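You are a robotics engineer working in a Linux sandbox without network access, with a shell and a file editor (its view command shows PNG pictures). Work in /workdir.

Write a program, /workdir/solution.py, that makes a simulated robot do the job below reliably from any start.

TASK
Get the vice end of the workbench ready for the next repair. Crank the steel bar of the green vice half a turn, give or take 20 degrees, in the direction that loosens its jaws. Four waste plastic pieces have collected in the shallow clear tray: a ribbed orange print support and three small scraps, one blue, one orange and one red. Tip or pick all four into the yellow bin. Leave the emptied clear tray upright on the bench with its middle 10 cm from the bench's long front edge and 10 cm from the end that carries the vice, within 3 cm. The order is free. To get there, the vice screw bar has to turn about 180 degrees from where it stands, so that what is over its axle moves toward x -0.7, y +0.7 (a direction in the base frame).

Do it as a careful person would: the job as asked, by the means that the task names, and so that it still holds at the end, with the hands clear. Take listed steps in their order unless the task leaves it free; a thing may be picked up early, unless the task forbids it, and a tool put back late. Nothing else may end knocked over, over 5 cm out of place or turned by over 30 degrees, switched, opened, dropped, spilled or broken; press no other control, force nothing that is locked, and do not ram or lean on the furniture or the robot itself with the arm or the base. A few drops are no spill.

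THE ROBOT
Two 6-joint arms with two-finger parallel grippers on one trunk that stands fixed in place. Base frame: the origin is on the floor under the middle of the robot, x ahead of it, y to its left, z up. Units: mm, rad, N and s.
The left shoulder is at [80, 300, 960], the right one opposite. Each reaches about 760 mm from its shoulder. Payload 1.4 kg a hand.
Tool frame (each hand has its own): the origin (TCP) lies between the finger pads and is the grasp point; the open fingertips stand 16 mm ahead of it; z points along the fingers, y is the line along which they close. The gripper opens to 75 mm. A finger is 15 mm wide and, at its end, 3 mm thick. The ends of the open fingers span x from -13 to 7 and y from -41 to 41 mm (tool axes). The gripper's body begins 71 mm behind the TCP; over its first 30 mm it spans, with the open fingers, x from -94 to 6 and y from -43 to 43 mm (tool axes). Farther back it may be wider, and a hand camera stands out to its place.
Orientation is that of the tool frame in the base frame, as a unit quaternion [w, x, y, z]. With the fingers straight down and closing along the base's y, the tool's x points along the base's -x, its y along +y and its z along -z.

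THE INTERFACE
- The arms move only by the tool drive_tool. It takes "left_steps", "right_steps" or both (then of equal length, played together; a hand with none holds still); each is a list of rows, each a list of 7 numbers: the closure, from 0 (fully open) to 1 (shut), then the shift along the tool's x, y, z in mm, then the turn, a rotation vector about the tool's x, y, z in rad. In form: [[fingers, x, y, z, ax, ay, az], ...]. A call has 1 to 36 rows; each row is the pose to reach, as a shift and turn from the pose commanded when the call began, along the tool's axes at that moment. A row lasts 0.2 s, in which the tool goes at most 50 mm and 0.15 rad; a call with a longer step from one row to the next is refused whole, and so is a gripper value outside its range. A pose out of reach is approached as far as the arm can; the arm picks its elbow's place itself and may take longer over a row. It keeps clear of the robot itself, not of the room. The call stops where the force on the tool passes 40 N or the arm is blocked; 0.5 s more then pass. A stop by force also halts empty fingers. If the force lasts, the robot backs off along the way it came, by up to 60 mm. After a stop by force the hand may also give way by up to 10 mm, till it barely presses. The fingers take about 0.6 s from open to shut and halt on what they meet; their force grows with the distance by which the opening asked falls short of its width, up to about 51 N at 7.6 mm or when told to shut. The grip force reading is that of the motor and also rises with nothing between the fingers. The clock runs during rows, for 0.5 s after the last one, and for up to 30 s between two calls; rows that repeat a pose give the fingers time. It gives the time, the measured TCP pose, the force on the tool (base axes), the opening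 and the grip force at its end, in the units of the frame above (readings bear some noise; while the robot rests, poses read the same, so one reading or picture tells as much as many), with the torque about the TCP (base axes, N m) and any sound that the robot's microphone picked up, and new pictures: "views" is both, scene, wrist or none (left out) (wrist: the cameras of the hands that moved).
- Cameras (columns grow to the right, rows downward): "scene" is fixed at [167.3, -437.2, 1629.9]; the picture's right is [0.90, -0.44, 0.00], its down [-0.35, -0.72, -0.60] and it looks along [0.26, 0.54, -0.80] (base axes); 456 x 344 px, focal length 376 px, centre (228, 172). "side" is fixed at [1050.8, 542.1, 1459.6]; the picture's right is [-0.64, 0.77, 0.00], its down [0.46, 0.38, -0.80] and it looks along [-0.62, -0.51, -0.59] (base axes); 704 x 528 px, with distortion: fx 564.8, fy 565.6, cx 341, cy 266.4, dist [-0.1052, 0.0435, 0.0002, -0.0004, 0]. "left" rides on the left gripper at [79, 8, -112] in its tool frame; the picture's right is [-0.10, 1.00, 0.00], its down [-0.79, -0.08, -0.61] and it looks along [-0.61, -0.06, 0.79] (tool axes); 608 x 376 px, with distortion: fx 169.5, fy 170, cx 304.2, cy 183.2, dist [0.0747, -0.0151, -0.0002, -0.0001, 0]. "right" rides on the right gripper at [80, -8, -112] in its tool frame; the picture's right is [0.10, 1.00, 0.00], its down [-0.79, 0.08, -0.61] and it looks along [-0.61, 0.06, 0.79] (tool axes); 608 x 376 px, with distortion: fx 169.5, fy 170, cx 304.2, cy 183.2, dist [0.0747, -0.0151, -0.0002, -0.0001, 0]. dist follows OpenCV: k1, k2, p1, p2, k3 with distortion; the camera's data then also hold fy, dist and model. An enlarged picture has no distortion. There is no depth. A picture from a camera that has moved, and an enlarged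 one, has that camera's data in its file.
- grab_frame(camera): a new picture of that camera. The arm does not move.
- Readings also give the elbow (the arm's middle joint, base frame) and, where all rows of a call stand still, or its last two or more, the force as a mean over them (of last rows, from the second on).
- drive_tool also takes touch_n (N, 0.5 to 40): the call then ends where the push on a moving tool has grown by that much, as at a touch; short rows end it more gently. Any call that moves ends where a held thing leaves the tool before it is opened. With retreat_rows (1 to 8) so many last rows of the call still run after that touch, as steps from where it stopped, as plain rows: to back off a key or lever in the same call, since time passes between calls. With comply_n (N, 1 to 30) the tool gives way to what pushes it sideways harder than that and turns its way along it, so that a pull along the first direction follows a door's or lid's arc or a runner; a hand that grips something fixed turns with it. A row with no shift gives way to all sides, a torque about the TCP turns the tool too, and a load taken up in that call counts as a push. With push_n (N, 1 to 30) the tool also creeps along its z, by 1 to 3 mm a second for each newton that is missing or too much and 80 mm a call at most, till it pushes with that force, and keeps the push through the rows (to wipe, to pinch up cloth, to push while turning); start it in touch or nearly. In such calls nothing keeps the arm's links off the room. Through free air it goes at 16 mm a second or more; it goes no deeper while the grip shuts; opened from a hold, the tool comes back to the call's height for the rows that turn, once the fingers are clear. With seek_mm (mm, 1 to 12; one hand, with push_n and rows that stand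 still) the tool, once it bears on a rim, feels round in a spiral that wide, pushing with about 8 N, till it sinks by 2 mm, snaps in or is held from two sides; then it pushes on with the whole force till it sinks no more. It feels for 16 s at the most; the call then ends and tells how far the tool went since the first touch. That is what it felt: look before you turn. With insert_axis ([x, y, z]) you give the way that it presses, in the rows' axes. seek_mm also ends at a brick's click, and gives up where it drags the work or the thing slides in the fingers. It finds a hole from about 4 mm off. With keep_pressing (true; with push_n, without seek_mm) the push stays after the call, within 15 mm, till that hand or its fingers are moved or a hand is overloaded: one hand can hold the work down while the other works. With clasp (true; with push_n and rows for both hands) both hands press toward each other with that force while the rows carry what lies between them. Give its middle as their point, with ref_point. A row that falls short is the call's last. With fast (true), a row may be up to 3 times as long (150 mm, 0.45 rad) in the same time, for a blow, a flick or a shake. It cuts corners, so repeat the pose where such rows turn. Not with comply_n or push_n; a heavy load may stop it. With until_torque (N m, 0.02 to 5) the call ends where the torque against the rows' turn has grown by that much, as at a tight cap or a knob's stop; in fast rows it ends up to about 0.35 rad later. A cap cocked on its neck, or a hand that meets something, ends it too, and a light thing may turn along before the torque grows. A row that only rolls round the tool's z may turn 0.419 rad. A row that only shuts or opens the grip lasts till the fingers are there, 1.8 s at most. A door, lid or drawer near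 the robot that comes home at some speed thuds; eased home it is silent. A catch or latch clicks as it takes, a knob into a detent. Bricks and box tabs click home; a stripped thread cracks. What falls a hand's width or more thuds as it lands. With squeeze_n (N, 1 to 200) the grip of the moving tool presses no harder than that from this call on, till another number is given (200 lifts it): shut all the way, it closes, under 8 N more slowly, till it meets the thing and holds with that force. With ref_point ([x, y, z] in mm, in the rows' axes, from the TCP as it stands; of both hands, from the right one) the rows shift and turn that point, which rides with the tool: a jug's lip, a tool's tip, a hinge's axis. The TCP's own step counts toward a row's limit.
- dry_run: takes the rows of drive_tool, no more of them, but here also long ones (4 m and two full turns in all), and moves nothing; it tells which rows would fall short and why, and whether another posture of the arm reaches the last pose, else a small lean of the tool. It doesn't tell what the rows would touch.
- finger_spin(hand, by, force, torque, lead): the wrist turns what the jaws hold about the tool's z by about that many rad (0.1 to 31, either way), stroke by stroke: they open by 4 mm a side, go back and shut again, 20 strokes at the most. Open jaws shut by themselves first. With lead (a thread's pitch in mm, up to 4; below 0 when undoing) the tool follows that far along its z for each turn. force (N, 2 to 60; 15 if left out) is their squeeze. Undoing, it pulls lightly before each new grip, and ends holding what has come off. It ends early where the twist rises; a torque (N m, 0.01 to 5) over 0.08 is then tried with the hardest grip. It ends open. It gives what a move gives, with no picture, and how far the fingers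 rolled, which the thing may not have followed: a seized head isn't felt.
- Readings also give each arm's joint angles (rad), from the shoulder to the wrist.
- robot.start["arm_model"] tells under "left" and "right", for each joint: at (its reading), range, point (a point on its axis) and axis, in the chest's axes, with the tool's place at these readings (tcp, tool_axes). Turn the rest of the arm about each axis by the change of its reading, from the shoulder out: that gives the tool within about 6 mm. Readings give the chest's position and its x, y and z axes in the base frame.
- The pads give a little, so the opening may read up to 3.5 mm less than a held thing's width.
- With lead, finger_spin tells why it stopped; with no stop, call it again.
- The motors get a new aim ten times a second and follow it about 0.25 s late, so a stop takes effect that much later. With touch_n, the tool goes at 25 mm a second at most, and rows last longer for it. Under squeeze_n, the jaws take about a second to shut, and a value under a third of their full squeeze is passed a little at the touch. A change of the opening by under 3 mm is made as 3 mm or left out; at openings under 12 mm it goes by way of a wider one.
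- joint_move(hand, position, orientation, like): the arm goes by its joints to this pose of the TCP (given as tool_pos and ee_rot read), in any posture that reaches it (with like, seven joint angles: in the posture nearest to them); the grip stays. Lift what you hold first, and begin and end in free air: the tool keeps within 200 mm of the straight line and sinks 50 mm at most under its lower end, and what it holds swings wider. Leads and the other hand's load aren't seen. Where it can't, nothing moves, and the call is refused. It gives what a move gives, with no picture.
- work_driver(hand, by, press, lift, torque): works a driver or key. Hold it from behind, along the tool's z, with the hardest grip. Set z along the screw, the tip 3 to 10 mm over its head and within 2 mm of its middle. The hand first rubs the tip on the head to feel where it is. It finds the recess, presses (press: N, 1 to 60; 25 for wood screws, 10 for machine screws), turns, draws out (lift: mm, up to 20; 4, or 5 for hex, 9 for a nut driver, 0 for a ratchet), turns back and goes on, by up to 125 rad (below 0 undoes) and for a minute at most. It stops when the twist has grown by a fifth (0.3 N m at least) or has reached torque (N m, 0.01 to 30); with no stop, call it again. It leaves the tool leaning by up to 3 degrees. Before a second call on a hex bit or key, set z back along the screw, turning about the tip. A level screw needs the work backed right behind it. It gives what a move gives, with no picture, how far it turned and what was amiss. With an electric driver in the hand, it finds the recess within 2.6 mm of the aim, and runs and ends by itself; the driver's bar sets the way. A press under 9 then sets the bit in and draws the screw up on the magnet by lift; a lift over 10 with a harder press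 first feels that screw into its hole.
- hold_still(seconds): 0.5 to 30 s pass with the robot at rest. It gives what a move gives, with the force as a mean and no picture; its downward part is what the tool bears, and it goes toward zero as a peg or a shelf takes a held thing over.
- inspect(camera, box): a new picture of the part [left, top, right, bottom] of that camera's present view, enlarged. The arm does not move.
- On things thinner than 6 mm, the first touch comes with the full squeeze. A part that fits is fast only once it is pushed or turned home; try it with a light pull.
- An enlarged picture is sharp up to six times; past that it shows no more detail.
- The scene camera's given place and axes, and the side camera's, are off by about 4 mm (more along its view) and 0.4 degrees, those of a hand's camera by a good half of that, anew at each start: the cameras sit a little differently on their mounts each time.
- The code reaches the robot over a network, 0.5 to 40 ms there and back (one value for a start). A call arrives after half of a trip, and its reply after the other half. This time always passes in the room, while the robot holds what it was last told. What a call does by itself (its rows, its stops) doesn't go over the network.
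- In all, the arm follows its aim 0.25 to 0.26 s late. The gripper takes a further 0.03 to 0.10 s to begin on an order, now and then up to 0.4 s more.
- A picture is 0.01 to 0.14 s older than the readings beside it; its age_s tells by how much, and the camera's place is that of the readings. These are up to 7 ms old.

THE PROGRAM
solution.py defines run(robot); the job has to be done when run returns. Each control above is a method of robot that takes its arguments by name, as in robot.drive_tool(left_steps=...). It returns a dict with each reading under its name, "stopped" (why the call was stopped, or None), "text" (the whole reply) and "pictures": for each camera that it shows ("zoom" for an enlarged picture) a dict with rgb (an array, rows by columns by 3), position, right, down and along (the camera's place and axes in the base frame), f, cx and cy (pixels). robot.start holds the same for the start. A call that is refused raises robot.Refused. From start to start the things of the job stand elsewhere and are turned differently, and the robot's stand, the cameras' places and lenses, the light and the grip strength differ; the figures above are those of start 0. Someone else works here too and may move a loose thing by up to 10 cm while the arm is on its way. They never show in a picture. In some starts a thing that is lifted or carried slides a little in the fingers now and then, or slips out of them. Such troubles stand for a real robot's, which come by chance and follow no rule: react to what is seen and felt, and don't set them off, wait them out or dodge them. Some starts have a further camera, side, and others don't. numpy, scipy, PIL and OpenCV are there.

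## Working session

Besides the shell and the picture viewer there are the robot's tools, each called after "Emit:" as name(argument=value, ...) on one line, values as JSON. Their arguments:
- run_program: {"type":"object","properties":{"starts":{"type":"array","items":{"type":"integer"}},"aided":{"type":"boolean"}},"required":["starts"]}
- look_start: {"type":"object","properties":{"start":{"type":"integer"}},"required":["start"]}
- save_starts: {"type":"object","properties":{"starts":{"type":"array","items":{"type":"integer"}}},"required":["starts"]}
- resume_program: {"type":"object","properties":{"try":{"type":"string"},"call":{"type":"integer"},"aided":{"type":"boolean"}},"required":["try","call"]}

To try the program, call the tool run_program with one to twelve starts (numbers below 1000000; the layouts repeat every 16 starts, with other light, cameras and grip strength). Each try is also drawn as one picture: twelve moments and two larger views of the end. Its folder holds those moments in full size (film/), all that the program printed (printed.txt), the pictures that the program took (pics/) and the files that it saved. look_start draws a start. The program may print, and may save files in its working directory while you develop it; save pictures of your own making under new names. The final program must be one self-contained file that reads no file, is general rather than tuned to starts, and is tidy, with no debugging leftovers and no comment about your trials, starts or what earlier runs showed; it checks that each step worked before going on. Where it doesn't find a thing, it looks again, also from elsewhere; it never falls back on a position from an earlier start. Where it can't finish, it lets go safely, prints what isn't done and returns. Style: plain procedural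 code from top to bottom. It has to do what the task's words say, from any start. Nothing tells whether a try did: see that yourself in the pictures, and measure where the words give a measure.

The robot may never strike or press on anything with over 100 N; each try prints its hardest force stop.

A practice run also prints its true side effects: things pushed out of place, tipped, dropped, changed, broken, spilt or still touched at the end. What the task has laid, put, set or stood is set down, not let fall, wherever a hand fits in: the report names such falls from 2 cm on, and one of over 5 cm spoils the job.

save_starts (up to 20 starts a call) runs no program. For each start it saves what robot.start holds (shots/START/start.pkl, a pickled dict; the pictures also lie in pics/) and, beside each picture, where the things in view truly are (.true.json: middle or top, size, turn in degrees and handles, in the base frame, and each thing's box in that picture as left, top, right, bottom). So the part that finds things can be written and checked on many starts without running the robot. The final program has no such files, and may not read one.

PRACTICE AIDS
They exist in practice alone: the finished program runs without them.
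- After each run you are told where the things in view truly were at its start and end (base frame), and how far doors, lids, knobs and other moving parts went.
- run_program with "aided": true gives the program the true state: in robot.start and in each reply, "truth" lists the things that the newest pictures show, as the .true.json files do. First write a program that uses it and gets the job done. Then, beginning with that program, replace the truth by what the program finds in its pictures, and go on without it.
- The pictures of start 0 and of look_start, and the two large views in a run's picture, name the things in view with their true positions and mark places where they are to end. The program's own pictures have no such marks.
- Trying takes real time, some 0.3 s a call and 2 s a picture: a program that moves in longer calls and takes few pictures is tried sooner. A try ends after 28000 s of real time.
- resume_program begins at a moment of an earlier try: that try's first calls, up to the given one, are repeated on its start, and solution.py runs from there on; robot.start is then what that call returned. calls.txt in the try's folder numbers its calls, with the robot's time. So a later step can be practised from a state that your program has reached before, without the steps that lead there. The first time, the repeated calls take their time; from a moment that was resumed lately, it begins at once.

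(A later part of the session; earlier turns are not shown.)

```bash
cd /workdir && wc -l dev/main.py && cat dev/main.py
```

```text
919 dev/main.py
"""Empty the clear tray into the yellow bin, park the tray and crank the vice open by half a turn.

Every position comes from the cameras: outlines of simple solid models are fitted to the pictures. The same fit
tells how far each hand truly lies from its reading, and all moves are corrected by that.
A pose of a thing is [x, y, z, yaw] in the base frame; lengths are in mm.
"""
import cv2
import numpy as np
from scipy.ndimage import map_coordinates
from scipy.spatial import ConvexHull
from scipy.spatial.transform import Rotation

UP = np.array([0.0, 0.0, 1.0])
WASTE = ('orange', 'orange', 'blue', 'red')
TRAY_GOAL = np.array([100.0, -100.0, 0.0])      # bench frame: x along the front edge, -y along the vice end
TRAY_FLOOR = 4.0
BENCH_HEIGHT = 850.0
HOVER = 45.0
HUB = np.array([-65.0, 0.0, 46.0])              # vice frame: the screw points along x, into the bench
CRANK_RADIUS = 60.0
CARRY_HEIGHT = 178.0                            # over the bench, clear of bin and vice
FULL_OPENING = 75.0
PINCH = np.array([-3.0, 0.0, 10.0])             # tool frame: where the fingertips hold a low thing
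WRIST_BOX = [114, 0, 494, 235]                  # the part of a wrist picture that the hand leaves free
LOOKOUTS = (([260, 190, 1110], 0, 28), ([320, 80, 1110], -15, 34), ([300, 320, 1110], 5, 32), ([230, 200, 1170], -10, 40))


class Trouble(Exception):
    """A step could not be carried out."""


# ---------------------------------------------------------------- geometry

def unit(vector):
    return vector / np.linalg.norm(vector, axis=-1, keepdims=True)


def spin(rotvec):
    return cv2.Rodrigues(np.asarray(rotvec, float))[0]


def turn_between(first, second):
    return Rotation.from_matrix(second @ first.T).as_rotvec()


def aim(yaw, pitch, roll=0.0):
    """Tool axes for fingers that lean from straight down toward the heading yaw by pitch (all in degrees)."""
    yaw, pitch, roll = np.radians([yaw, pitch, roll])
    return spin(UP * yaw) @ spin([0, np.pi - pitch, 0]) @ spin(UP * roll)


def to_base(pose, points):
    return np.asarray(points, float) @ spin(UP * pose[3]).T + pose[:3]


def to_local(pose, points):
    return (np.asarray(points, float) - pose[:3]) @ spin(UP * pose[3])


def grid(span, pitch):
    steps = pitch * np.arange(-(span // pitch), span // pitch + 1)
    return np.array([(x, y, 0) for x in steps for y in steps], float)


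# ---------------------------------------------------------------- solid models

def block(x0, x1, y0, y1, z0, z1, cut=0.0):
    ring = [(x0 + cut, y0), (x1 - cut, y0), (x1, y0 + cut), (x1, y1 - cut),
            (x1 - cut, y1), (x0 + cut, y1), (x0, y1 - cut), (x0, y0 + cut)]
    return np.array([(x, y, z) for x, y in ring for z in (z0, z1)], float)


def slab(profile, half_width):
    return np.array([(x, y, z) for x, z in profile for y in (-half_width, half_width)], float)


def solid(parts, spacing=5.0):
    """A union of convex parts: the planes of each, and points along all edges with the two faces that meet there."""
    planes, points, along, faces = [], [], [], []
    for corners in parts:
        hull = ConvexHull(corners)
        planes.append(np.unique(hull.equations.round(5), axis=0))
        for i, neighbours in enumerate(hull.neighbors):
            for k, j in enumerate(neighbours):
                if i < j and hull.equations[i, :3] @ hull.equations[j, :3] < 0.999:
                    a, b = corners[np.delete(hull.simplices[i], k)]
                    count = max(1, round(np.linalg.norm(b - a) / spacing))
                    points += [a + (b - a) * (n + 0.5) / count for n in range(count)]
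                    along += [b - a] * count
                    faces += [hull.equations[[i, j]]] * count
    return {'planes': planes, 'points': np.array(points), 'along': np.array(along), 'faces': np.array(faces)}


def hand_parts(opening):
    parts = [block(-96, 8, -45, 45, -104, -68), block(-78, -10, -34, 34, -200, -100, 18)]
    sections = ((17, -11, 5, 3), (-25, -24, 8, 14), (-68, -70, 8, 36))
    for side in (-1, 1):
        for pair in (sections[:2], sections[1:]):
            parts.append(np.array([(x, side * (opening / 2 + y), z) for z, x0, x1, thick in pair
                                   for x in (x0, x1) for y in (0, thick)], float))
    return parts


def hand_solid(opening):
    camera_parts = [block(64, 98, -24, 24, -134, -98), block(-12, 66, -14, 14, -126, -106)]
    return solid(hand_parts(opening) + camera_parts, 9.0)


SOLIDS = {
    'bench': solid([block(0, 1400, -580, 0, -0.2, 0)]),
    'vice': solid([block(1, 129, -84.5, 84.5, 0, 13, 13), block(20, 122, -39, 39, 5, 68.5), block(-17.5, 34, -71, 71, 97, 124),
                   slab([(20, 50), (65.5, 68.5), (44, 124), (20, 124)], 39),
                   slab([(-48.5, 30), (-1.5, 30), (-1.5, 125.5), (-24.5, 125.5), (-48.5, 64)], 35.7)]),
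    'bin': solid([block(-71, 71, -114, 114, 0, 4), block(-71, 71, -114, -110, 0, 70), block(-72, 72, 110, 114, 0, 125),
                  block(-72, -68, -115, 114, 0, 125), block(68, 72, -115, 114, 0, 125)]),
    'tray': solid([block(-75, 75, -55, -52, 0, 24), block(-75, 75, 52, 55, 0, 24),
                   block(-75, -72, -55, 55, 0, 24), block(72, 75, -55, 55, 0, 24)]),
}


BIN_WALLS = solid([block(-75, 75, -117, -108, 0, 75), block(-75, 75, 102, 117, 0, 127),
                   block(-75, -67, -118, 117, 0, 127), block(67, 75, -118, 117, 0, 127)])


def distance_to(form, points):
    return np.min([(points @ planes[:, :3].T + planes[:, 3]).max(-1) for planes in form['planes']], axis=0)


def first_hit(form, eye, rays):
    nearest = np.full(len(rays), np.inf)
    for planes in form['planes']:
        rate = rays @ planes[:, :3].T + 1e-12
        when = -(planes[:, :3] @ eye + planes[:, 3]) / rate
        enter = np.where(rate < 0, when, 0.0).max(1)
        leave = np.where(rate > 0, when, np.inf).min(1)
        nearest = np.where(enter < leave, np.minimum(nearest, enter), nearest)
    return nearest


def tray_outline(eye):
    """The clear tray shows as the part of its floor seen through its opening: near sides at the rim, far ones low."""
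    points, outward = [], []
    for normal in np.array([[1, 0, 0], [-1, 0, 0], [0, 1, 0], [0, -1, 0]], float):
        half, length = (75, 55) if normal[0] else (55, 75)
        middle = normal * (half + 2) + UP * 24 if eye @ normal > half else normal * half + UP * 2
        for offset in np.arange(-0.65 * length, 0.65 * length, 4.0):
            points.append(middle + offset * np.cross(UP, normal))
            outward.append(normal)
    return np.array(points), np.array(outward)


def outline(name, eye):
    """Points of a thing's outline as seen from eye, and the outward direction at each (in the thing's frame)."""
    if name == 'tray':
        return tray_outline(eye)
    form = SOLIDS[name]
    facing = form['faces'] @ np.append(eye, 1.0) > 0
    rim = facing[:, 0] != facing[:, 1]
    points = form['points'][rim]
    outward = unit(np.cross(form['along'][rim], points - eye))
    outward *= np.sign((outward * form['faces'][rim, :, :3].sum(1)).sum(1))[:, None]
    keep = np.isinf(first_hit(form, eye, points + outward - eye))
    if name == 'bench':
        keep &= (points[:, 0] < 650) & (points[:, 1] > -560)
    return points[keep], outward[keep]


# ---------------------------------------------------------------- pictures

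def ramp(value, low, high):
    return np.clip((value - low) / (high - low), 0.0, 1.0)


def colour_maps(rgb, valid):
    """How much each pixel looks like each thing, judged against the colour of the bench top."""
    red, green, blue = rgb.transpose(2, 0, 1)
    grey = (red + green + blue) / 3 + 12
    warm, sunny = (red - green) / grey, (green - blue) / grey
    wood = valid & (grey > 70) & (warm > 0.03) & (warm < 0.3) & (sunny > 0.08) & (sunny < np.minimum(0.42, 0.17 + 1.6 * warm))
    wood_grey, wood_warm, wood_sunny = 150.0, 0.14, 0.23
    if wood.sum() > 1000:
        wood &= grey >= np.median(grey[wood])
        wood_grey, wood_warm, wood_sunny = (np.median(image[wood]) for image in (grey, warm, sunny))
    warm, sunny = warm - wood_warm, sunny - wood_sunny
    glossy = ramp((red - green) / wood_grey - wood_warm, 0.06, 0.18)
    maps = {'bench': (2 * grey + 4 * (green - blue)) / wood_grey,
            'bin': np.minimum(ramp(sunny - 0.7 * warm, 0.07, 0.2), ramp(warm, -0.24, -0.16)),
            'vice': np.minimum(ramp(-warm, 0.2, 0.34), ramp(sunny, -0.26, -0.16)),
            'tray': np.where((abs(sunny + warm) < 0.35) & (grey > 47), -7 * (sunny + warm), np.nan),
            'warm': np.maximum(ramp(warm, 0.22, 0.42), glossy) * ramp(warm - 0.5 * sunny, 0.05, 0.2),
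            'blue': np.maximum(ramp(-sunny - warm, 0.6, 1.0), ramp((blue - red) / wood_grey, 0.15, 0.35)),
            'vivid': np.hypot(warm, sunny)}
    return {name: np.where(valid, image, np.nan).astype(np.float32) for name, image in maps.items()}


def make_view(picture, hand=None):
    """A picture with its camera. hand is (position, axes, opening) as read, for a camera that rides on a hand."""
    rgb = np.ascontiguousarray(picture['rgb'], np.uint8)
    lens = np.array([[picture['f'], 0, picture['cx'] - 0.5], [0, picture.get('fy', picture['f']), picture['cy'] - 0.5], [0, 0, 1]])
    hidden = np.zeros(rgb.shape[:2], np.uint8)
    if picture.get('dist') is not None:
        hidden = 1 - cv2.undistort(1 - hidden, lens, np.array(picture['dist'], float))
        rgb = cv2.undistort(rgb, lens, np.array(picture['dist'], float))
    eye = np.array(picture['position'], float)
    view = {'rgb': cv2.GaussianBlur(rgb.astype(np.float32), (0, 0), 0.7), 'lens': lens, 'eye': eye, 'pivot': eye,
            'axes': np.array([picture['right'], picture['down'], picture['along']], float),
            'error': np.zeros(6), 'spread': np.repeat([3.0, 0.005], 3)}
    if hand is not None:
        position, axes, opening = hand
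        for corners in hand_parts(opening):
            pixels = np.clip(project(view, position + corners @ axes.T), -9000, 9000).astype(np.int32)
            cv2.fillConvexPoly(hidden, cv2.convexHull(pixels), 1)
        hidden = cv2.dilate(hidden, np.ones((7, 7), np.uint8))
        view.update(pivot=position, spread=np.repeat([6.0, 0.05], 3))
    view.update(colour_maps(view['rgb'], hidden == 0))
    return view


def camera(view, error=None):
    """The camera's true place and axes, given its error: a shift and a turn about the pivot."""
    error = view['error'] if error is None else error
    turn = spin(error[3:])
    return view['pivot'] + error[:3] + turn @ (view['eye'] - view['pivot']), view['axes'] @ turn.T


def project(view, points, error=None):
    eye, axes = camera(view, error)
    seen = (points - eye) @ axes.T @ view['lens'].T
    return seen[..., :2] / np.maximum(seen[..., 2:], 1e-3)


def on_level(view, pixels, height):
    eye, axes = camera(view)
    rays = np.insert(np.asarray(pixels, float), 2, 1.0, axis=-1) @ np.linalg.inv(view['lens']).T @ axes
    return eye + rays * (height - eye[2]) / np.minimum(rays[..., 2:], -1e-3)


def sample(image, pixels):
    return map_coordinates(image, [pixels[..., 1], pixels[..., 0]], order=1, cval=np.nan)


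def blobs(view, name, least):
    """The outlines of the patches of one colour, largest first."""
    mask = cv2.morphologyEx((view[name] > 0.5).astype(np.uint8), cv2.MORPH_OPEN, np.ones((3, 3), np.uint8))
    mask = cv2.morphologyEx(mask, cv2.MORPH_CLOSE, np.ones((5, 5), np.uint8))
    contours = cv2.findContours(mask, cv2.RETR_EXTERNAL, cv2.CHAIN_APPROX_NONE)[0]
    return [c[:, 0] for c in sorted(contours, key=cv2.contourArea, reverse=True) if cv2.contourArea(c) > least]


# ---------------------------------------------------------------- fitting the models to pictures

def seen_outline(view, name, poses):
    """The part of a thing's outline that lies before the camera and is not mixed up with the bin or the vice."""
    eye, axes = camera(view)
    points, outward = outline(name, to_local(poses[name], eye))
    keep = (to_base(poses[name], points) - eye) @ axes[2] > 30
    for other in {'bin', 'vice'} & set(poses) - {name}:
        start = to_local(poses[other], eye)
        for shift in (-4, 4):
            rays = to_local(poses[other], to_base(poses[name], points + shift * outward)) - start
            keep &= first_hit(SOLIDS[other], start, rays) > (9.0 if name == 'bench' else 1.0)
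    return points[keep], outward[keep]


def edge_steps(view, name, inner, outer, error=None):
    step = sample(view[name], project(view, inner, error)) - sample(view[name], project(view, outer, error))
    return np.clip(step / 0.6, -0.5, 1.0)


def search(view, name, centre, shifts, yaws, gap):
    """The best score (1 for a full outline) and pose of a thing among the given shifts from centre and yaws."""
    best = (-1.0, None)
    for yaw in yaws:
        pose = np.append(centre, yaw)
        points, outward = (a[::2] for a in outline(name, to_local(pose, camera(view)[0])))
        steps = edge_steps(view, name, *(to_base(pose, points + side * gap * outward) + shifts[:, None] for side in (-1, 1)))
        scores = np.nansum(steps, 1) / np.maximum(np.isfinite(steps).sum(1), 0.7 * len(points))
        if scores.max() > best[0]:
            best = (scores.max(), np.append(centre + shifts[scores.argmax()], yaw))
    return best


def align_view(view, poses, span):
    """Turn the camera in coarse steps till the outlines of the known things lie on the picture."""
    eye, axes = camera(view)
    bands = []
    for name in {'bench', 'bin', 'vice'} & set(poses):
        points, outward = (a[::3] for a in seen_outline(view, name, poses))
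        gap = 0.02 * np.linalg.norm(to_base(poses[name], points) - eye, axis=1)[:, None] * outward
        bands.append((name, to_base(poses[name], points - gap), to_base(poses[name], points + gap)))
    steps = np.arange(-span, span + 0.01, 0.025)
    errors = [view['error'] + np.append(np.zeros(3), axes.T @ (a, b, c)) for a in steps for b in steps for c in steps[::2]]
    view['error'] = max(errors, key=lambda error: sum(np.nansum(edge_steps(view, *band, error)) for band in bands)
                        - 60 * np.linalg.norm(error - view['error']))


def match_outline(view, name, poses, reach):
    """For points of a thing's outline, the nearest edge in the picture within reach, and how many were in sight."""
    points, outward = seen_outline(view, name, poses)
    pixels = project(view, to_base(poses[name], points))
    normals = project(view, to_base(poses[name], points + outward)) - pixels
    scale = np.linalg.norm(normals, axis=1, keepdims=True)
    normals /= scale
    offsets = np.arange(-18, 19) * np.maximum(reach * scale, 2.5) / 12
    profiles = sample(view[name], pixels[:, None] + offsets[..., None] * normals[:, None])
    kernel = np.array([0.5, 0.7, 0.9, 1, 1, 1, 0, -1, -1, -1, -0.9, -0.7, -0.5]) / 5.1
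    steps = np.nan_to_num(np.lib.stride_tricks.sliding_window_view(profiles, 13, axis=1) @ kernel, nan=-1.0)
< truncated lines 310-613 >
...in', 'tray'))
    job['pieces'] = find_pieces(view, job['poses'])
    return view


# ---------------------------------------------------------------- the waste

def grips_at(job, point, closing, floor):
    """Left hand poses that close along closing (degrees) at a point, fingertips on the floor, each with a cost."""
    for heading in (closing - 90, closing + 90):
        aside = abs((heading - heading_to(job, 'left', point) + 180) % 360 - 180)
        for pitch in (4, 12, 20, 28, 36, 44):
            axes = aim(heading, pitch)
            position = point - axes @ PINCH
            position[2] = floor - (axes @ [5, 0, 16])[2]
            yield position, axes, 0.1 * abs(pitch - 18) + 0.05 * aside


def plan_pick(job, piece):
    """The reachable grip on a piece that leaves the fingers most room: (position, axes, opening)."""
    others = [(other['pose'], solid([block(*np.outer(other['size'], [-0.5, 0.5]).ravel(), 0, 14)]))
              for other in job['pieces'] if other is not piece]
    plans = []
    for side in (0, 1):
        for play_room in (20, 12):
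            opening = min(piece['size'][side] + play_room, FULL_OPENING)
            hand = hand_solid(opening)['points']
            for position, axes, cost in grips_at(job, piece['pose'][:3], np.degrees(piece['pose'][3]) + 90 * side, piece['pose'][2]):
                points = position + hand @ axes.T
                room = min(4, clearance(job, points, ('vice', 'bin')) - 12, clearance(job, points, ('tray',)),
                           *(distance_to(form, to_local(pose, points)).min() for pose, form in others))
                plans.append((cost - room + 0.05 * piece['size'][side] + 0.4 * (20 - play_room), room, position, axes, opening))
    for _, room, position, axes, opening in sorted(plans, key=lambda plan: plan[0]):
        if room > -8 and all(reachable(job, 'left', position + height * UP, axes) for height in (0, HOVER)):
            return position, axes, opening
    raise Trouble(f'no grip reaches the {piece["colour"]} piece')


def lower_to_touch(job, position, axes):
    """Sink the left hand till it rests on something, and return how far above the expected height that is."""
    if not creep(job, 'left', position - 9 * UP, axes):
        shift_hand(job, 'left', UP * np.clip(hand_pose(job, 'left')[0][2] - position[2] + 6, 0, 12), within=np.inf)
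    return hand_pose(job, 'left')[0][2] - position[2]


def pick(job, piece):
    """Take a piece, looking again from right above it. Returns whether the hand holds it."""
    position, axes, opening = plan_pick(job, piece)
    job['closure']['left'] = 1 - opening / FULL_OPENING
    if travel(job, 'left', position + HOVER * UP, axes):
        return False
    view = look(job, 'left', ('tray',), doubt=0.4)
    job['pieces'] = find_pieces(view, job['poses'])
    near = [p for p in job['pieces'] if p['colour'] == piece['colour'] and np.linalg.norm(p['pose'][:2] - piece['pose'][:2]) < 18]
    if not near:
        return False
    position, axes, opening = plan_pick(job, near[0])
    job['closure']['left'] = 1 - opening / FULL_OPENING
    if move(job, 'left', position + (HOVER - 5) * UP, axes, pace=4, within=4):
        return False
    if lower_to_touch(job, position, axes) > 8:
        shift_hand(job, 'left', 35 * UP)
        return False
    held = set_fingers(job, 'left', 0) > 6
    if not held:
        set_fingers(job, 'left', opening)
    shift_hand(job, 'left', HOVER * UP, pace=12)
    return held


def plan_release(job):
    """The lowest pose in the bin that leaves the hand room all round and can be reached straight from above."""
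    pose = job['poses']['bin']
    hand = np.vstack([hand_solid(34)['points'], block(-26, 20, -12, 12, 0, 24)])
    spots = to_base(pose, [(x, y, 0) for x in range(-36, 37, 12) for y in range(-75, 76, 15)])
    heading, plans = heading_to(job, 'left', pose[:3]), []
    for pitch in range(20, 61, 8):
        for roll in range(-105, 106, 15):
            axes = aim(heading, pitch, roll)
            turned = hand @ axes.T
            open_spots = spots
            for height in (30, 40, 50, 60, 75, 90, 110):
                points = open_spots[:, None] + height * UP + turned[turned[:, 2] < 150 - height]
                room = distance_to(BIN_WALLS, to_local(pose, points)).min(1)
                plans += [(height - 0.5 * min(r, 28) + 0.05 * abs(roll), spot + height * UP, axes)
                          for spot, r in zip(open_spots, room) if r > 17]
                open_spots = open_spots[room <= 17]
                if not len(open_spots):
                    break
    for _, position, axes in sorted(plans, key=lambda plan: plan[0]):
        if all(reachable(job, 'left', np.append(position[:2], z), axes) for z in (pose[2] + CARRY_HEIGHT, position[2])):
            return position, axes
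    raise Trouble('the inside of the bin is out of reach')


def holds_piece(job):
    return opening_of(job, 'left') > 5


def put_in_bin(job):
    """Carry the held piece to the bin and let it go low inside. Returns whether it was still held there."""
    for attempt in range(4):
        pose = job['poses']['bin']
        heading = heading_to(job, 'left', pose[:3]) + (0, 0, 20, -20)[attempt]
        position = pose[:3] + spin(UP * np.radians(heading)) @ [-150, 0, CARRY_HEIGHT + 25]
        travel(job, 'left', position, leaned(job, 'left', position, aim(heading, 24)))
        if not holds_piece(job):
            return False
        if look(job, 'left', ('bin',))['scores']['bin'] < 0.55:
            continue
        position, axes = plan_release(job)
        above = np.append(position[:2], job['poses']['bin'][2] + CARRY_HEIGHT)
        stopped = move(job, 'left', above, axes, within=5) or creep(job, 'left', position, axes)
        inside = holds_piece(job) and hand_pose(job, 'left')[0][2] < position[2] + 15
        if inside:
            set_fingers(job, 'left', opening_of(job, 'left') + 14)
        move(job, 'left', above, axes, pace=20)
        if inside or not holds_piece(job):
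            return inside
    raise Trouble('the hand did not get into the bin')


def next_piece(job, wanted):
    """The wanted piece to take next: those in the tray first, else one that lies near where it was last held."""
    pieces = [piece for piece in job['pieces'] if piece['colour'] in wanted]
    return min(pieces, key=lambda piece: np.linalg.norm(piece['pose'][:3] - job['poses']['tray'][:3]), default=None)


def clear_waste(job):
    wanted = list(WASTE)
    for _ in range(14):
        look_over(job, job['poses']['tray'][:3])
        piece = next_piece(job, wanted)
        if piece is None:
            break
        if pick(job, piece) and put_in_bin(job):
            wanted.remove(piece['colour'])
        if not wanted:
            return
    raise Trouble(f'these pieces are not in the bin: {", ".join(wanted)}')


# ---------------------------------------------------------------- the tray

def tray_points(pose):
    return to_base(pose, SOLIDS['tray']['points'][::3])


def plan_tray_goal(job):
    """The pose nearest to the goal, in place and turn, at which the tray stands free of the bin."""
    tray, goal = job['poses']['tray'], to_base(job['poses']['bench'], TRAY_GOAL)
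    plans = []
    for shift in grid(20, 4):
        for turn in np.radians(range(-90, 91, 15)):
            if np.linalg.norm(shift) <= 20:
                pose = np.append(goal + shift, tray[3] + turn)
                room = min(clearance(job, tray_points(pose), ('bin', 'vice')), 12)
                plans.append((np.linalg.norm(shift) + 8 * abs(turn) - 3 * room, pose))
    return min(plans, key=lambda plan: plan[0])[1]


def tray_way(job, goal):
    """Poses from the tray's place to the goal, bent aside where the straight way would graze the bin or the vice."""
    start, plans = job['poses']['tray'], []
    shares = np.linspace(0, 1, 13)[1:, None]
    for bend in grid(60, 20):
        way = start + shares * (goal - start) + np.sin(np.pi * shares) * np.append(bend, 0)
        room = min(clearance(job, np.array([tray_points(pose) for pose in way[:-1]]), ('bin', 'vice')).min(), 10)
        inside = (to_local(job['poses']['bench'], way[:, :3])[:, :2] * [1, -1]).min()
        plans.append((0.05 * np.linalg.norm(bend) - room - min(inside, 45), way))
    return min(plans, key=lambda plan: plan[0])[1]


def carried(tray, pose, position, axes):
    """The hand's pose once the tray that it holds has gone from the pose tray to the given one."""
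    return to_base(pose, to_local(tray, position)), spin(UP * (pose[3] - tray[3])) @ axes


def plan_tray_grip(job, way):
    """A grip on a wall of the tray that stays in reach and clear of things all the way."""
    tray, hand, plans = job['poses']['tray'], hand_solid(34)['points'], []
    for wall, closing, extra in (([0, 53, 0], 90, 0), ([0, -53, 0], 90, 0), ([73, 0, 0], 0, 4), ([-73, 0, 0], 0, 4)):
        for position, axes, cost in grips_at(job, to_base(tray, wall), np.degrees(tray[3]) + closing, tray[2] + TRAY_FLOOR):
            poses = [carried(tray, pose, position, axes) for pose in (tray, *way[2::3])]
            room = clearance(job, np.array([p + hand @ a.T for p, a in poses]), ('bin', 'vice')).min()
            plans.append((cost + extra - 0.3 * min(room, 50), room, poses))
    for _, room, poses in sorted(plans, key=lambda plan: plan[0]):
        if room > 6 and all(reachable(job, 'left', p + HOVER * UP, a) for p, a in poses):
            return poses[0]
    raise Trouble('no grip on the tray is free')


def carry_tray(job, goal):
    """Take the tray by a wall, carry it just over the bench to the goal and set it down."""
    position, axes = plan_tray_grip(job, tray_way(job, goal))
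    job['closure']['left'] = 1 - 34 / FULL_OPENING
    expected = job['poses']['tray']
    if travel(job, 'left', position + (HOVER + 10) * UP, axes):
        return
    look(job, 'left', ('tray',), doubt=0.4)
    tray = job['poses']['tray']
    if np.linalg.norm(tray[:2] - expected[:2]) > 15 or abs(tray[3] - expected[3]) > 0.2:
        return
    position, axes = carried(expected, tray, position, axes)
    if move(job, 'left', position + (HOVER + 5) * UP, axes, pace=4, within=4) or lower_to_touch(job, position, axes) > 10:
        shift_hand(job, 'left', 35 * UP)
        return
    set_fingers(job, 'left', 0, squeeze=30)
    position, axes = hand_pose(job, 'left')
    way = [carried(tray, pose, position + 9 * UP, axes) for pose in (tray, *tray_way(job, goal))]
    if not play(job, 'left', way):
        move(job, 'left', *way[-1], within=4)
        lower_to_touch(job, way[-1][0] - 7 * UP, way[-1][1])
    set_fingers(job, 'left', 22)
    shift_hand(job, 'left', HOVER * UP, pace=12)


def park_tray(job):
    for attempt in range(6):
        view = look_over(job, job['poses']['tray'][:3])
        goal = plan_tray_goal(job)
        miss = np.linalg.norm(to_local(job['poses']['bench'], job['poses']['tray'][:3])[:2] - TRAY_GOAL[:2])
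        if miss < max(12, np.linalg.norm(to_local(job['poses']['bench'], goal[:3])[:2] - TRAY_GOAL[:2]) + 4):
            return
        carry_tray(job, goal)
    raise Trouble('the tray is not at its place')


# ---------------------------------------------------------------- the vice

def bar_direction(angle):
    """In the vice's frame. The angle (degrees) grows as the jaws loosen, and 90 is straight down."""
    return np.array([0.0, np.cos(np.radians(angle)), -np.sin(np.radians(angle))])


def find_bar(view, vice):
    """The angle of the steel bar, from 0 to 180: where two edges, a bar's width apart, run through the hub."""
    eye = to_local(vice, camera(view)[0])
    lengths = np.concatenate([np.arange(-76, -20, 3), np.arange(22, 78, 3)])[:, None, None]
    offsets = np.arange(-12, 12.1, 1.0)[:, None]
    scores = []
    for angle in range(180):
        across = unit(np.cross(bar_direction(angle), HUB - eye))
        pixels = project(view, to_base(vice, HUB + lengths * bar_direction(angle) + offsets * across))
        colours = np.stack([sample(np.log(channel + 15), pixels) for channel in view['rgb'].transpose(2, 0, 1)], -1)
        edges = np.minimum(np.nan_to_num(np.linalg.norm(colours[:, 2:] - colours[:, :-2], axis=2)), 0.4)
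        scores.append(np.minimum(edges[:, :-11], edges[:, 11:]).mean(0).max())
    return float(np.argmax(scores)), max(scores)


def see_bar(job):
    vice = job['poses']['vice']
    position = to_base(vice, HUB + [-80, 0, 90])
    move(job, 'right', position, leaned(job, 'right', position, aim(np.degrees(vice[3]) - 5, 58)))
    view = look(job, 'right', doubt=2.0)
    return find_bar(view, job['poses']['vice'])[0]


def crank_pose(job, angle, back=0.0):
    """The right hand on the end of the bar that stands at angle, or back from it along the fingers."""
    vice = job['poses']['vice']
    axes = aim(np.degrees(vice[3]) - 7, 78, 90 - angle)
    return to_base(vice, HUB + [2, 0, 0] + CRANK_RADIUS * bar_direction(angle)) - back * axes[:, 2], axes


def crank_stroke(job, first, last):
    """Take the bar's end at the angle first and swing it to last. Returns how far it was surely taken."""
    job['closure']['right'] = 1 - 36 / FULL_OPENING
    move(job, 'right', *crank_pose(job, first, 55))
    look(job, 'right', doubt=0.8)
    move(job, 'right', *crank_pose(job, first, 28), pace=12, within=3)
    reached = first
    if not creep(job, 'right', *crank_pose(job, first)) and set_fingers(job, 'right', 0, squeeze=12) > 5:
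        for stop in np.linspace(first, last, 1 + int(np.ceil(abs(last - first) / 46)))[1:]:
            stopped = play(job, 'right', [crank_pose(job, angle) for angle in np.linspace(reached, stop, 11)[1:]])
            if stopped or opening_of(job, 'right') < 5:
                break
            reached = stop
    set_fingers(job, 'right', 36)
    shift_hand(job, 'right', -55 * hand_pose(job, 'right')[1][:, 2], pace=12)
    return reached - first


def crank_vice(job):
    move(job, 'right', np.array([300.0, -340.0, 1000.0]), aim(0, 20))
    start = now = see_bar(job)
    for _ in range(5):
        rest = start + 180 - now
        if abs(rest) < 8:
            return
        first = (now + 20) % 180 - 20 if rest > 0 else (now - 20) % 180 + 20
        expected = now + crank_stroke(job, first, np.clip(first + rest + 2 * np.sign(rest), -20, 200))
        now = expected + (see_bar(job) - expected + 90) % 180 - 90
    if abs(start + 180 - now) > 16:
        raise Trouble(f'the vice bar has turned {now - start:.0f} degrees, not 180')


# ---------------------------------------------------------------- the job

def run(robot):
    job = {'robot': robot, 'reply': robot.start, 'poses': {}, 'pieces': [],
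           'error': {'left': np.zeros(6), 'right': np.zeros(6)}, 'closure': {'left': 0.6, 'right': 0.5}}
    move(job, 'left', np.array([280.0, 310.0, 980.0]), aim(0, 10))
    survey(job)
    for step in (clear_waste, park_tray, crank_vice):
        try:
            step(job)
        except Trouble as trouble:
            print('Not done:', trouble)
```

```bash
cd /workdir && cat dev/debug_tail.py dev/mk.sh dev/lv.py dev/ev.py; ls dev runs; ls
```

```text
# ======== development logging
import pickle as _pickle, time as _time, traceback as _tb
_LOG = []
_JOB = {}
def _note(*a):
    with open('notes.txt', 'a') as f, np.printoptions(precision=1, suppress=True, linewidth=200):
        print(*a, file=f)
def _deg(e): return e * [1, 1, 1, 57.3, 57.3, 57.3]
def _wrap(name, after):
    inner = globals()[name]
    def outer(*a, **k):
        t0 = _time.process_time()
        r = inner(*a, **k)
        after(r, _time.process_time() - t0, *a, **k)
        return r
    globals()[name] = outer
def _after_play(r, dt, job, hand, poses, **k):
    p, a = hand_pose(job, hand); rep = job['reply']
    _note('  %5.1f' % rep['time'], hand[0], len(poses), np.round(poses[-1][0]), 'err', p - poses[-1][0], '%.1f' % np.degrees(np.linalg.norm(turn_between(a, poses[-1][1]))), 'F', rep[hand + '_contact_force'], 'op', rep[hand + '_opening'], k or '', (r or '')[:90], [v for kk, v in rep.items() if 'reach' in kk] or '')
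_wrap('play', _after_play)
_make_view = make_view
def make_view(picture, hand=None):
    v = _make_view(picture, hand)
    _LOG.append({'pic': picture, 'hand': hand, 'view': v})
    return v
def _pz(p): return np.r_[p[:3], np.degrees(p[3])]
def _after_look(v, dt, job, hand, *a, **k):
    _LOG[-1]['poses'] = dict(job['poses'])
    _note('LOOK', len(_LOG) - 1, hand, _deg(v['error']), {n: round(float(s), 2) for n, s in v['scores'].items()}, {n: round(float(s), 2) for n, s in v['shares'].items()}, 'bin', _pz(job['poses']['bin']), 'tray', _pz(job['poses']['tray']), '%.1fs' % dt)
_wrap('look', _after_look)
def _after_pieces(r, dt, view, poses):
    _LOG[-1]['pieces'] = r
    _note('  pieces', *['%s%s%s%s' % (p['colour'][0], np.round(p['pose'][:2]), np.round(p['size']), '' if p['in_tray'] else 'OUT%.2f' % p['glow']) for p in r])
_wrap('find_pieces', _after_pieces)
def _after_survey(r, dt, job):
    _LOG[-2]['poses'] = _LOG[-1]['poses'] = dict(job['poses'])
    _note('SURVEY', len(_LOG), _deg(job['error']['left']), *[(n, _pz(p)) for n, p in job['poses'].items()], '%.1fs' % dt)
_wrap('survey', _after_survey)
for _n in ('plan_pick', 'plan_release', 'plan_tray_grip'):
    _wrap(_n, lambda r, dt, *a, _n=_n, **k: _note(_n, r[0], 'pitch %.0f' % np.degrees(np.arccos(-r[1][2, 2])), 'y', r[1][:, 1], r[2:], '%.1fs' % dt))
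for _n in ('pick', 'put_in_bin', 'lower_to_touch', 'find_bar', 'crank_stroke', 'plan_tray_goal'):
    _wrap(_n, lambda r, dt, *a, _n=_n, **k: _note(_n, '->', r, '%.1fs' % dt))
_run = run
def run(robot):
    try:
        _run(robot)
    except Exception:
        _note(_tb.format_exc()); print(_tb.format_exc()[-400:])
    for e in _LOG:
        e['error'] = e.pop('view')['error']
    _pickle.dump(_LOG, open('log.pkl', 'wb'))
#!/bin/bash
cd /workdir; cat dev/main.py dev/debug_tail.py > solution.py; python -c "import solution"
import sys;sys.path.insert(0,'dev')
from ev import *
def logged(run):
    return pickle.load(open(glob.glob(f'runs/{run}*')[0]+'/log.pkl','rb'))
def lview(e):
    v=make_view(e['pic'],e['hand']);v['error']=e['error'];return v
if __name__=='__main__':
    ims=[]
    for a in sys.argv[3:]:
        run,idx=a.split(':');L=logged(run)
        for i in idx.split(','):
            e=L[int(i)];ims.append(draw(lview(e),e.get('poses',{}),h=int(sys.argv[2]),pieces=e.get('pieces',())))
    cv2.imwrite('dev/t.png',tile(ims,int(sys.argv[1])))
import sys,glob,time;sys.path.insert(0,'dev')
from truth import *
from main import *
import main
from tile import tile
np.set_printoptions(precision=1,suppress=True,linewidth=200)
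def rot_of(q): return Rotation.from_quat([q[1], q[2], q[3], q[0]]).as_matrix()
def true_poses(s):
    th=truth(s);b=th['parts bin'];t=th['clear parts tray']
    return {'bench':np.r_[th['corner'],np.pi/4],'vice':np.r_[th['corner']+420*V,np.pi/4],'bin':np.r_[b['centre'][:2],850,np.radians(b['yaw'])],'tray':np.r_[t['centre'][:2],850,np.radians(135)]}
def load(e):
    h=e['cam']
    return make_view(e['pic'],(np.array(e['st'][h+'_tool_pos']),rot_of(e['st'][h+'_ee_rot']),e['st'][h+'_opening']) if h in('left','right') else None)
def draw(v,poses,names=None,h=376,pieces=()):
    im=np.ascontiguousarray(v['rgb'][...,::-1]).astype(np.uint8);bad=np.isnan(v['bench']);im[bad]=im[bad]//2+np.uint8([60,0,0]);k=h/im.shape[0];im=cv2.resize(im,None,fx=k,fy=k)
    for n in names or poses:
        for q in (project(v,to_base(poses[n],seen_outline(v,n,poses)[0]))+.5)*k:
            if abs(q).max()<2000:cv2.rectangle(im,q.astype(int),q.astype(int)+[0,1],(255,0,255))
    for p in pieces:
        a,b=p['size']/2;cv2.polylines(im,[((project(v,to_base(p['pose'],[[a,b,0],[-a,b,0],[-a,-b,0],[a,-b,0]]))+.5)*k).astype(np.int32)],True,(0,255,0))
    return im
def diff(p,q,per=2*np.pi):
    d=p-q;d[3]=np.degrees((d[3]+per/2)%per-per/2);return d
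def deg(e):return e*[1,1,1,57.3,57.3,57.3]
dev:
base.py
binshow.py
colstat.py
crankik.py
debug_tail.py
dimfit.py
ev.py
evalview.py
feat.py
handshow.py
kin.py
ls.py
lv.py
m_scene.png
main.py
mk.sh
models.py
mont.py
show.py
showtag.py
t.png
t1.png
t1.py
t_pieces.py
t_plan.py
t_survey.py
t_tray.py
t_tray2.py
t_tray3.py
tile.py
truepose.py
truth.py
vdim.py
vis.py
vmodel.py

runs:
002_start0
004_start0
004_start2
004_start5
005_start13
005_start6
006_start33
006_start34
006_start35
006_start36
006_start39
006_start40
006_start41
006_start42
006_start44
006_start46
007_start33
007_start34
dev
pics
runs
shots
solution.py
start0
```

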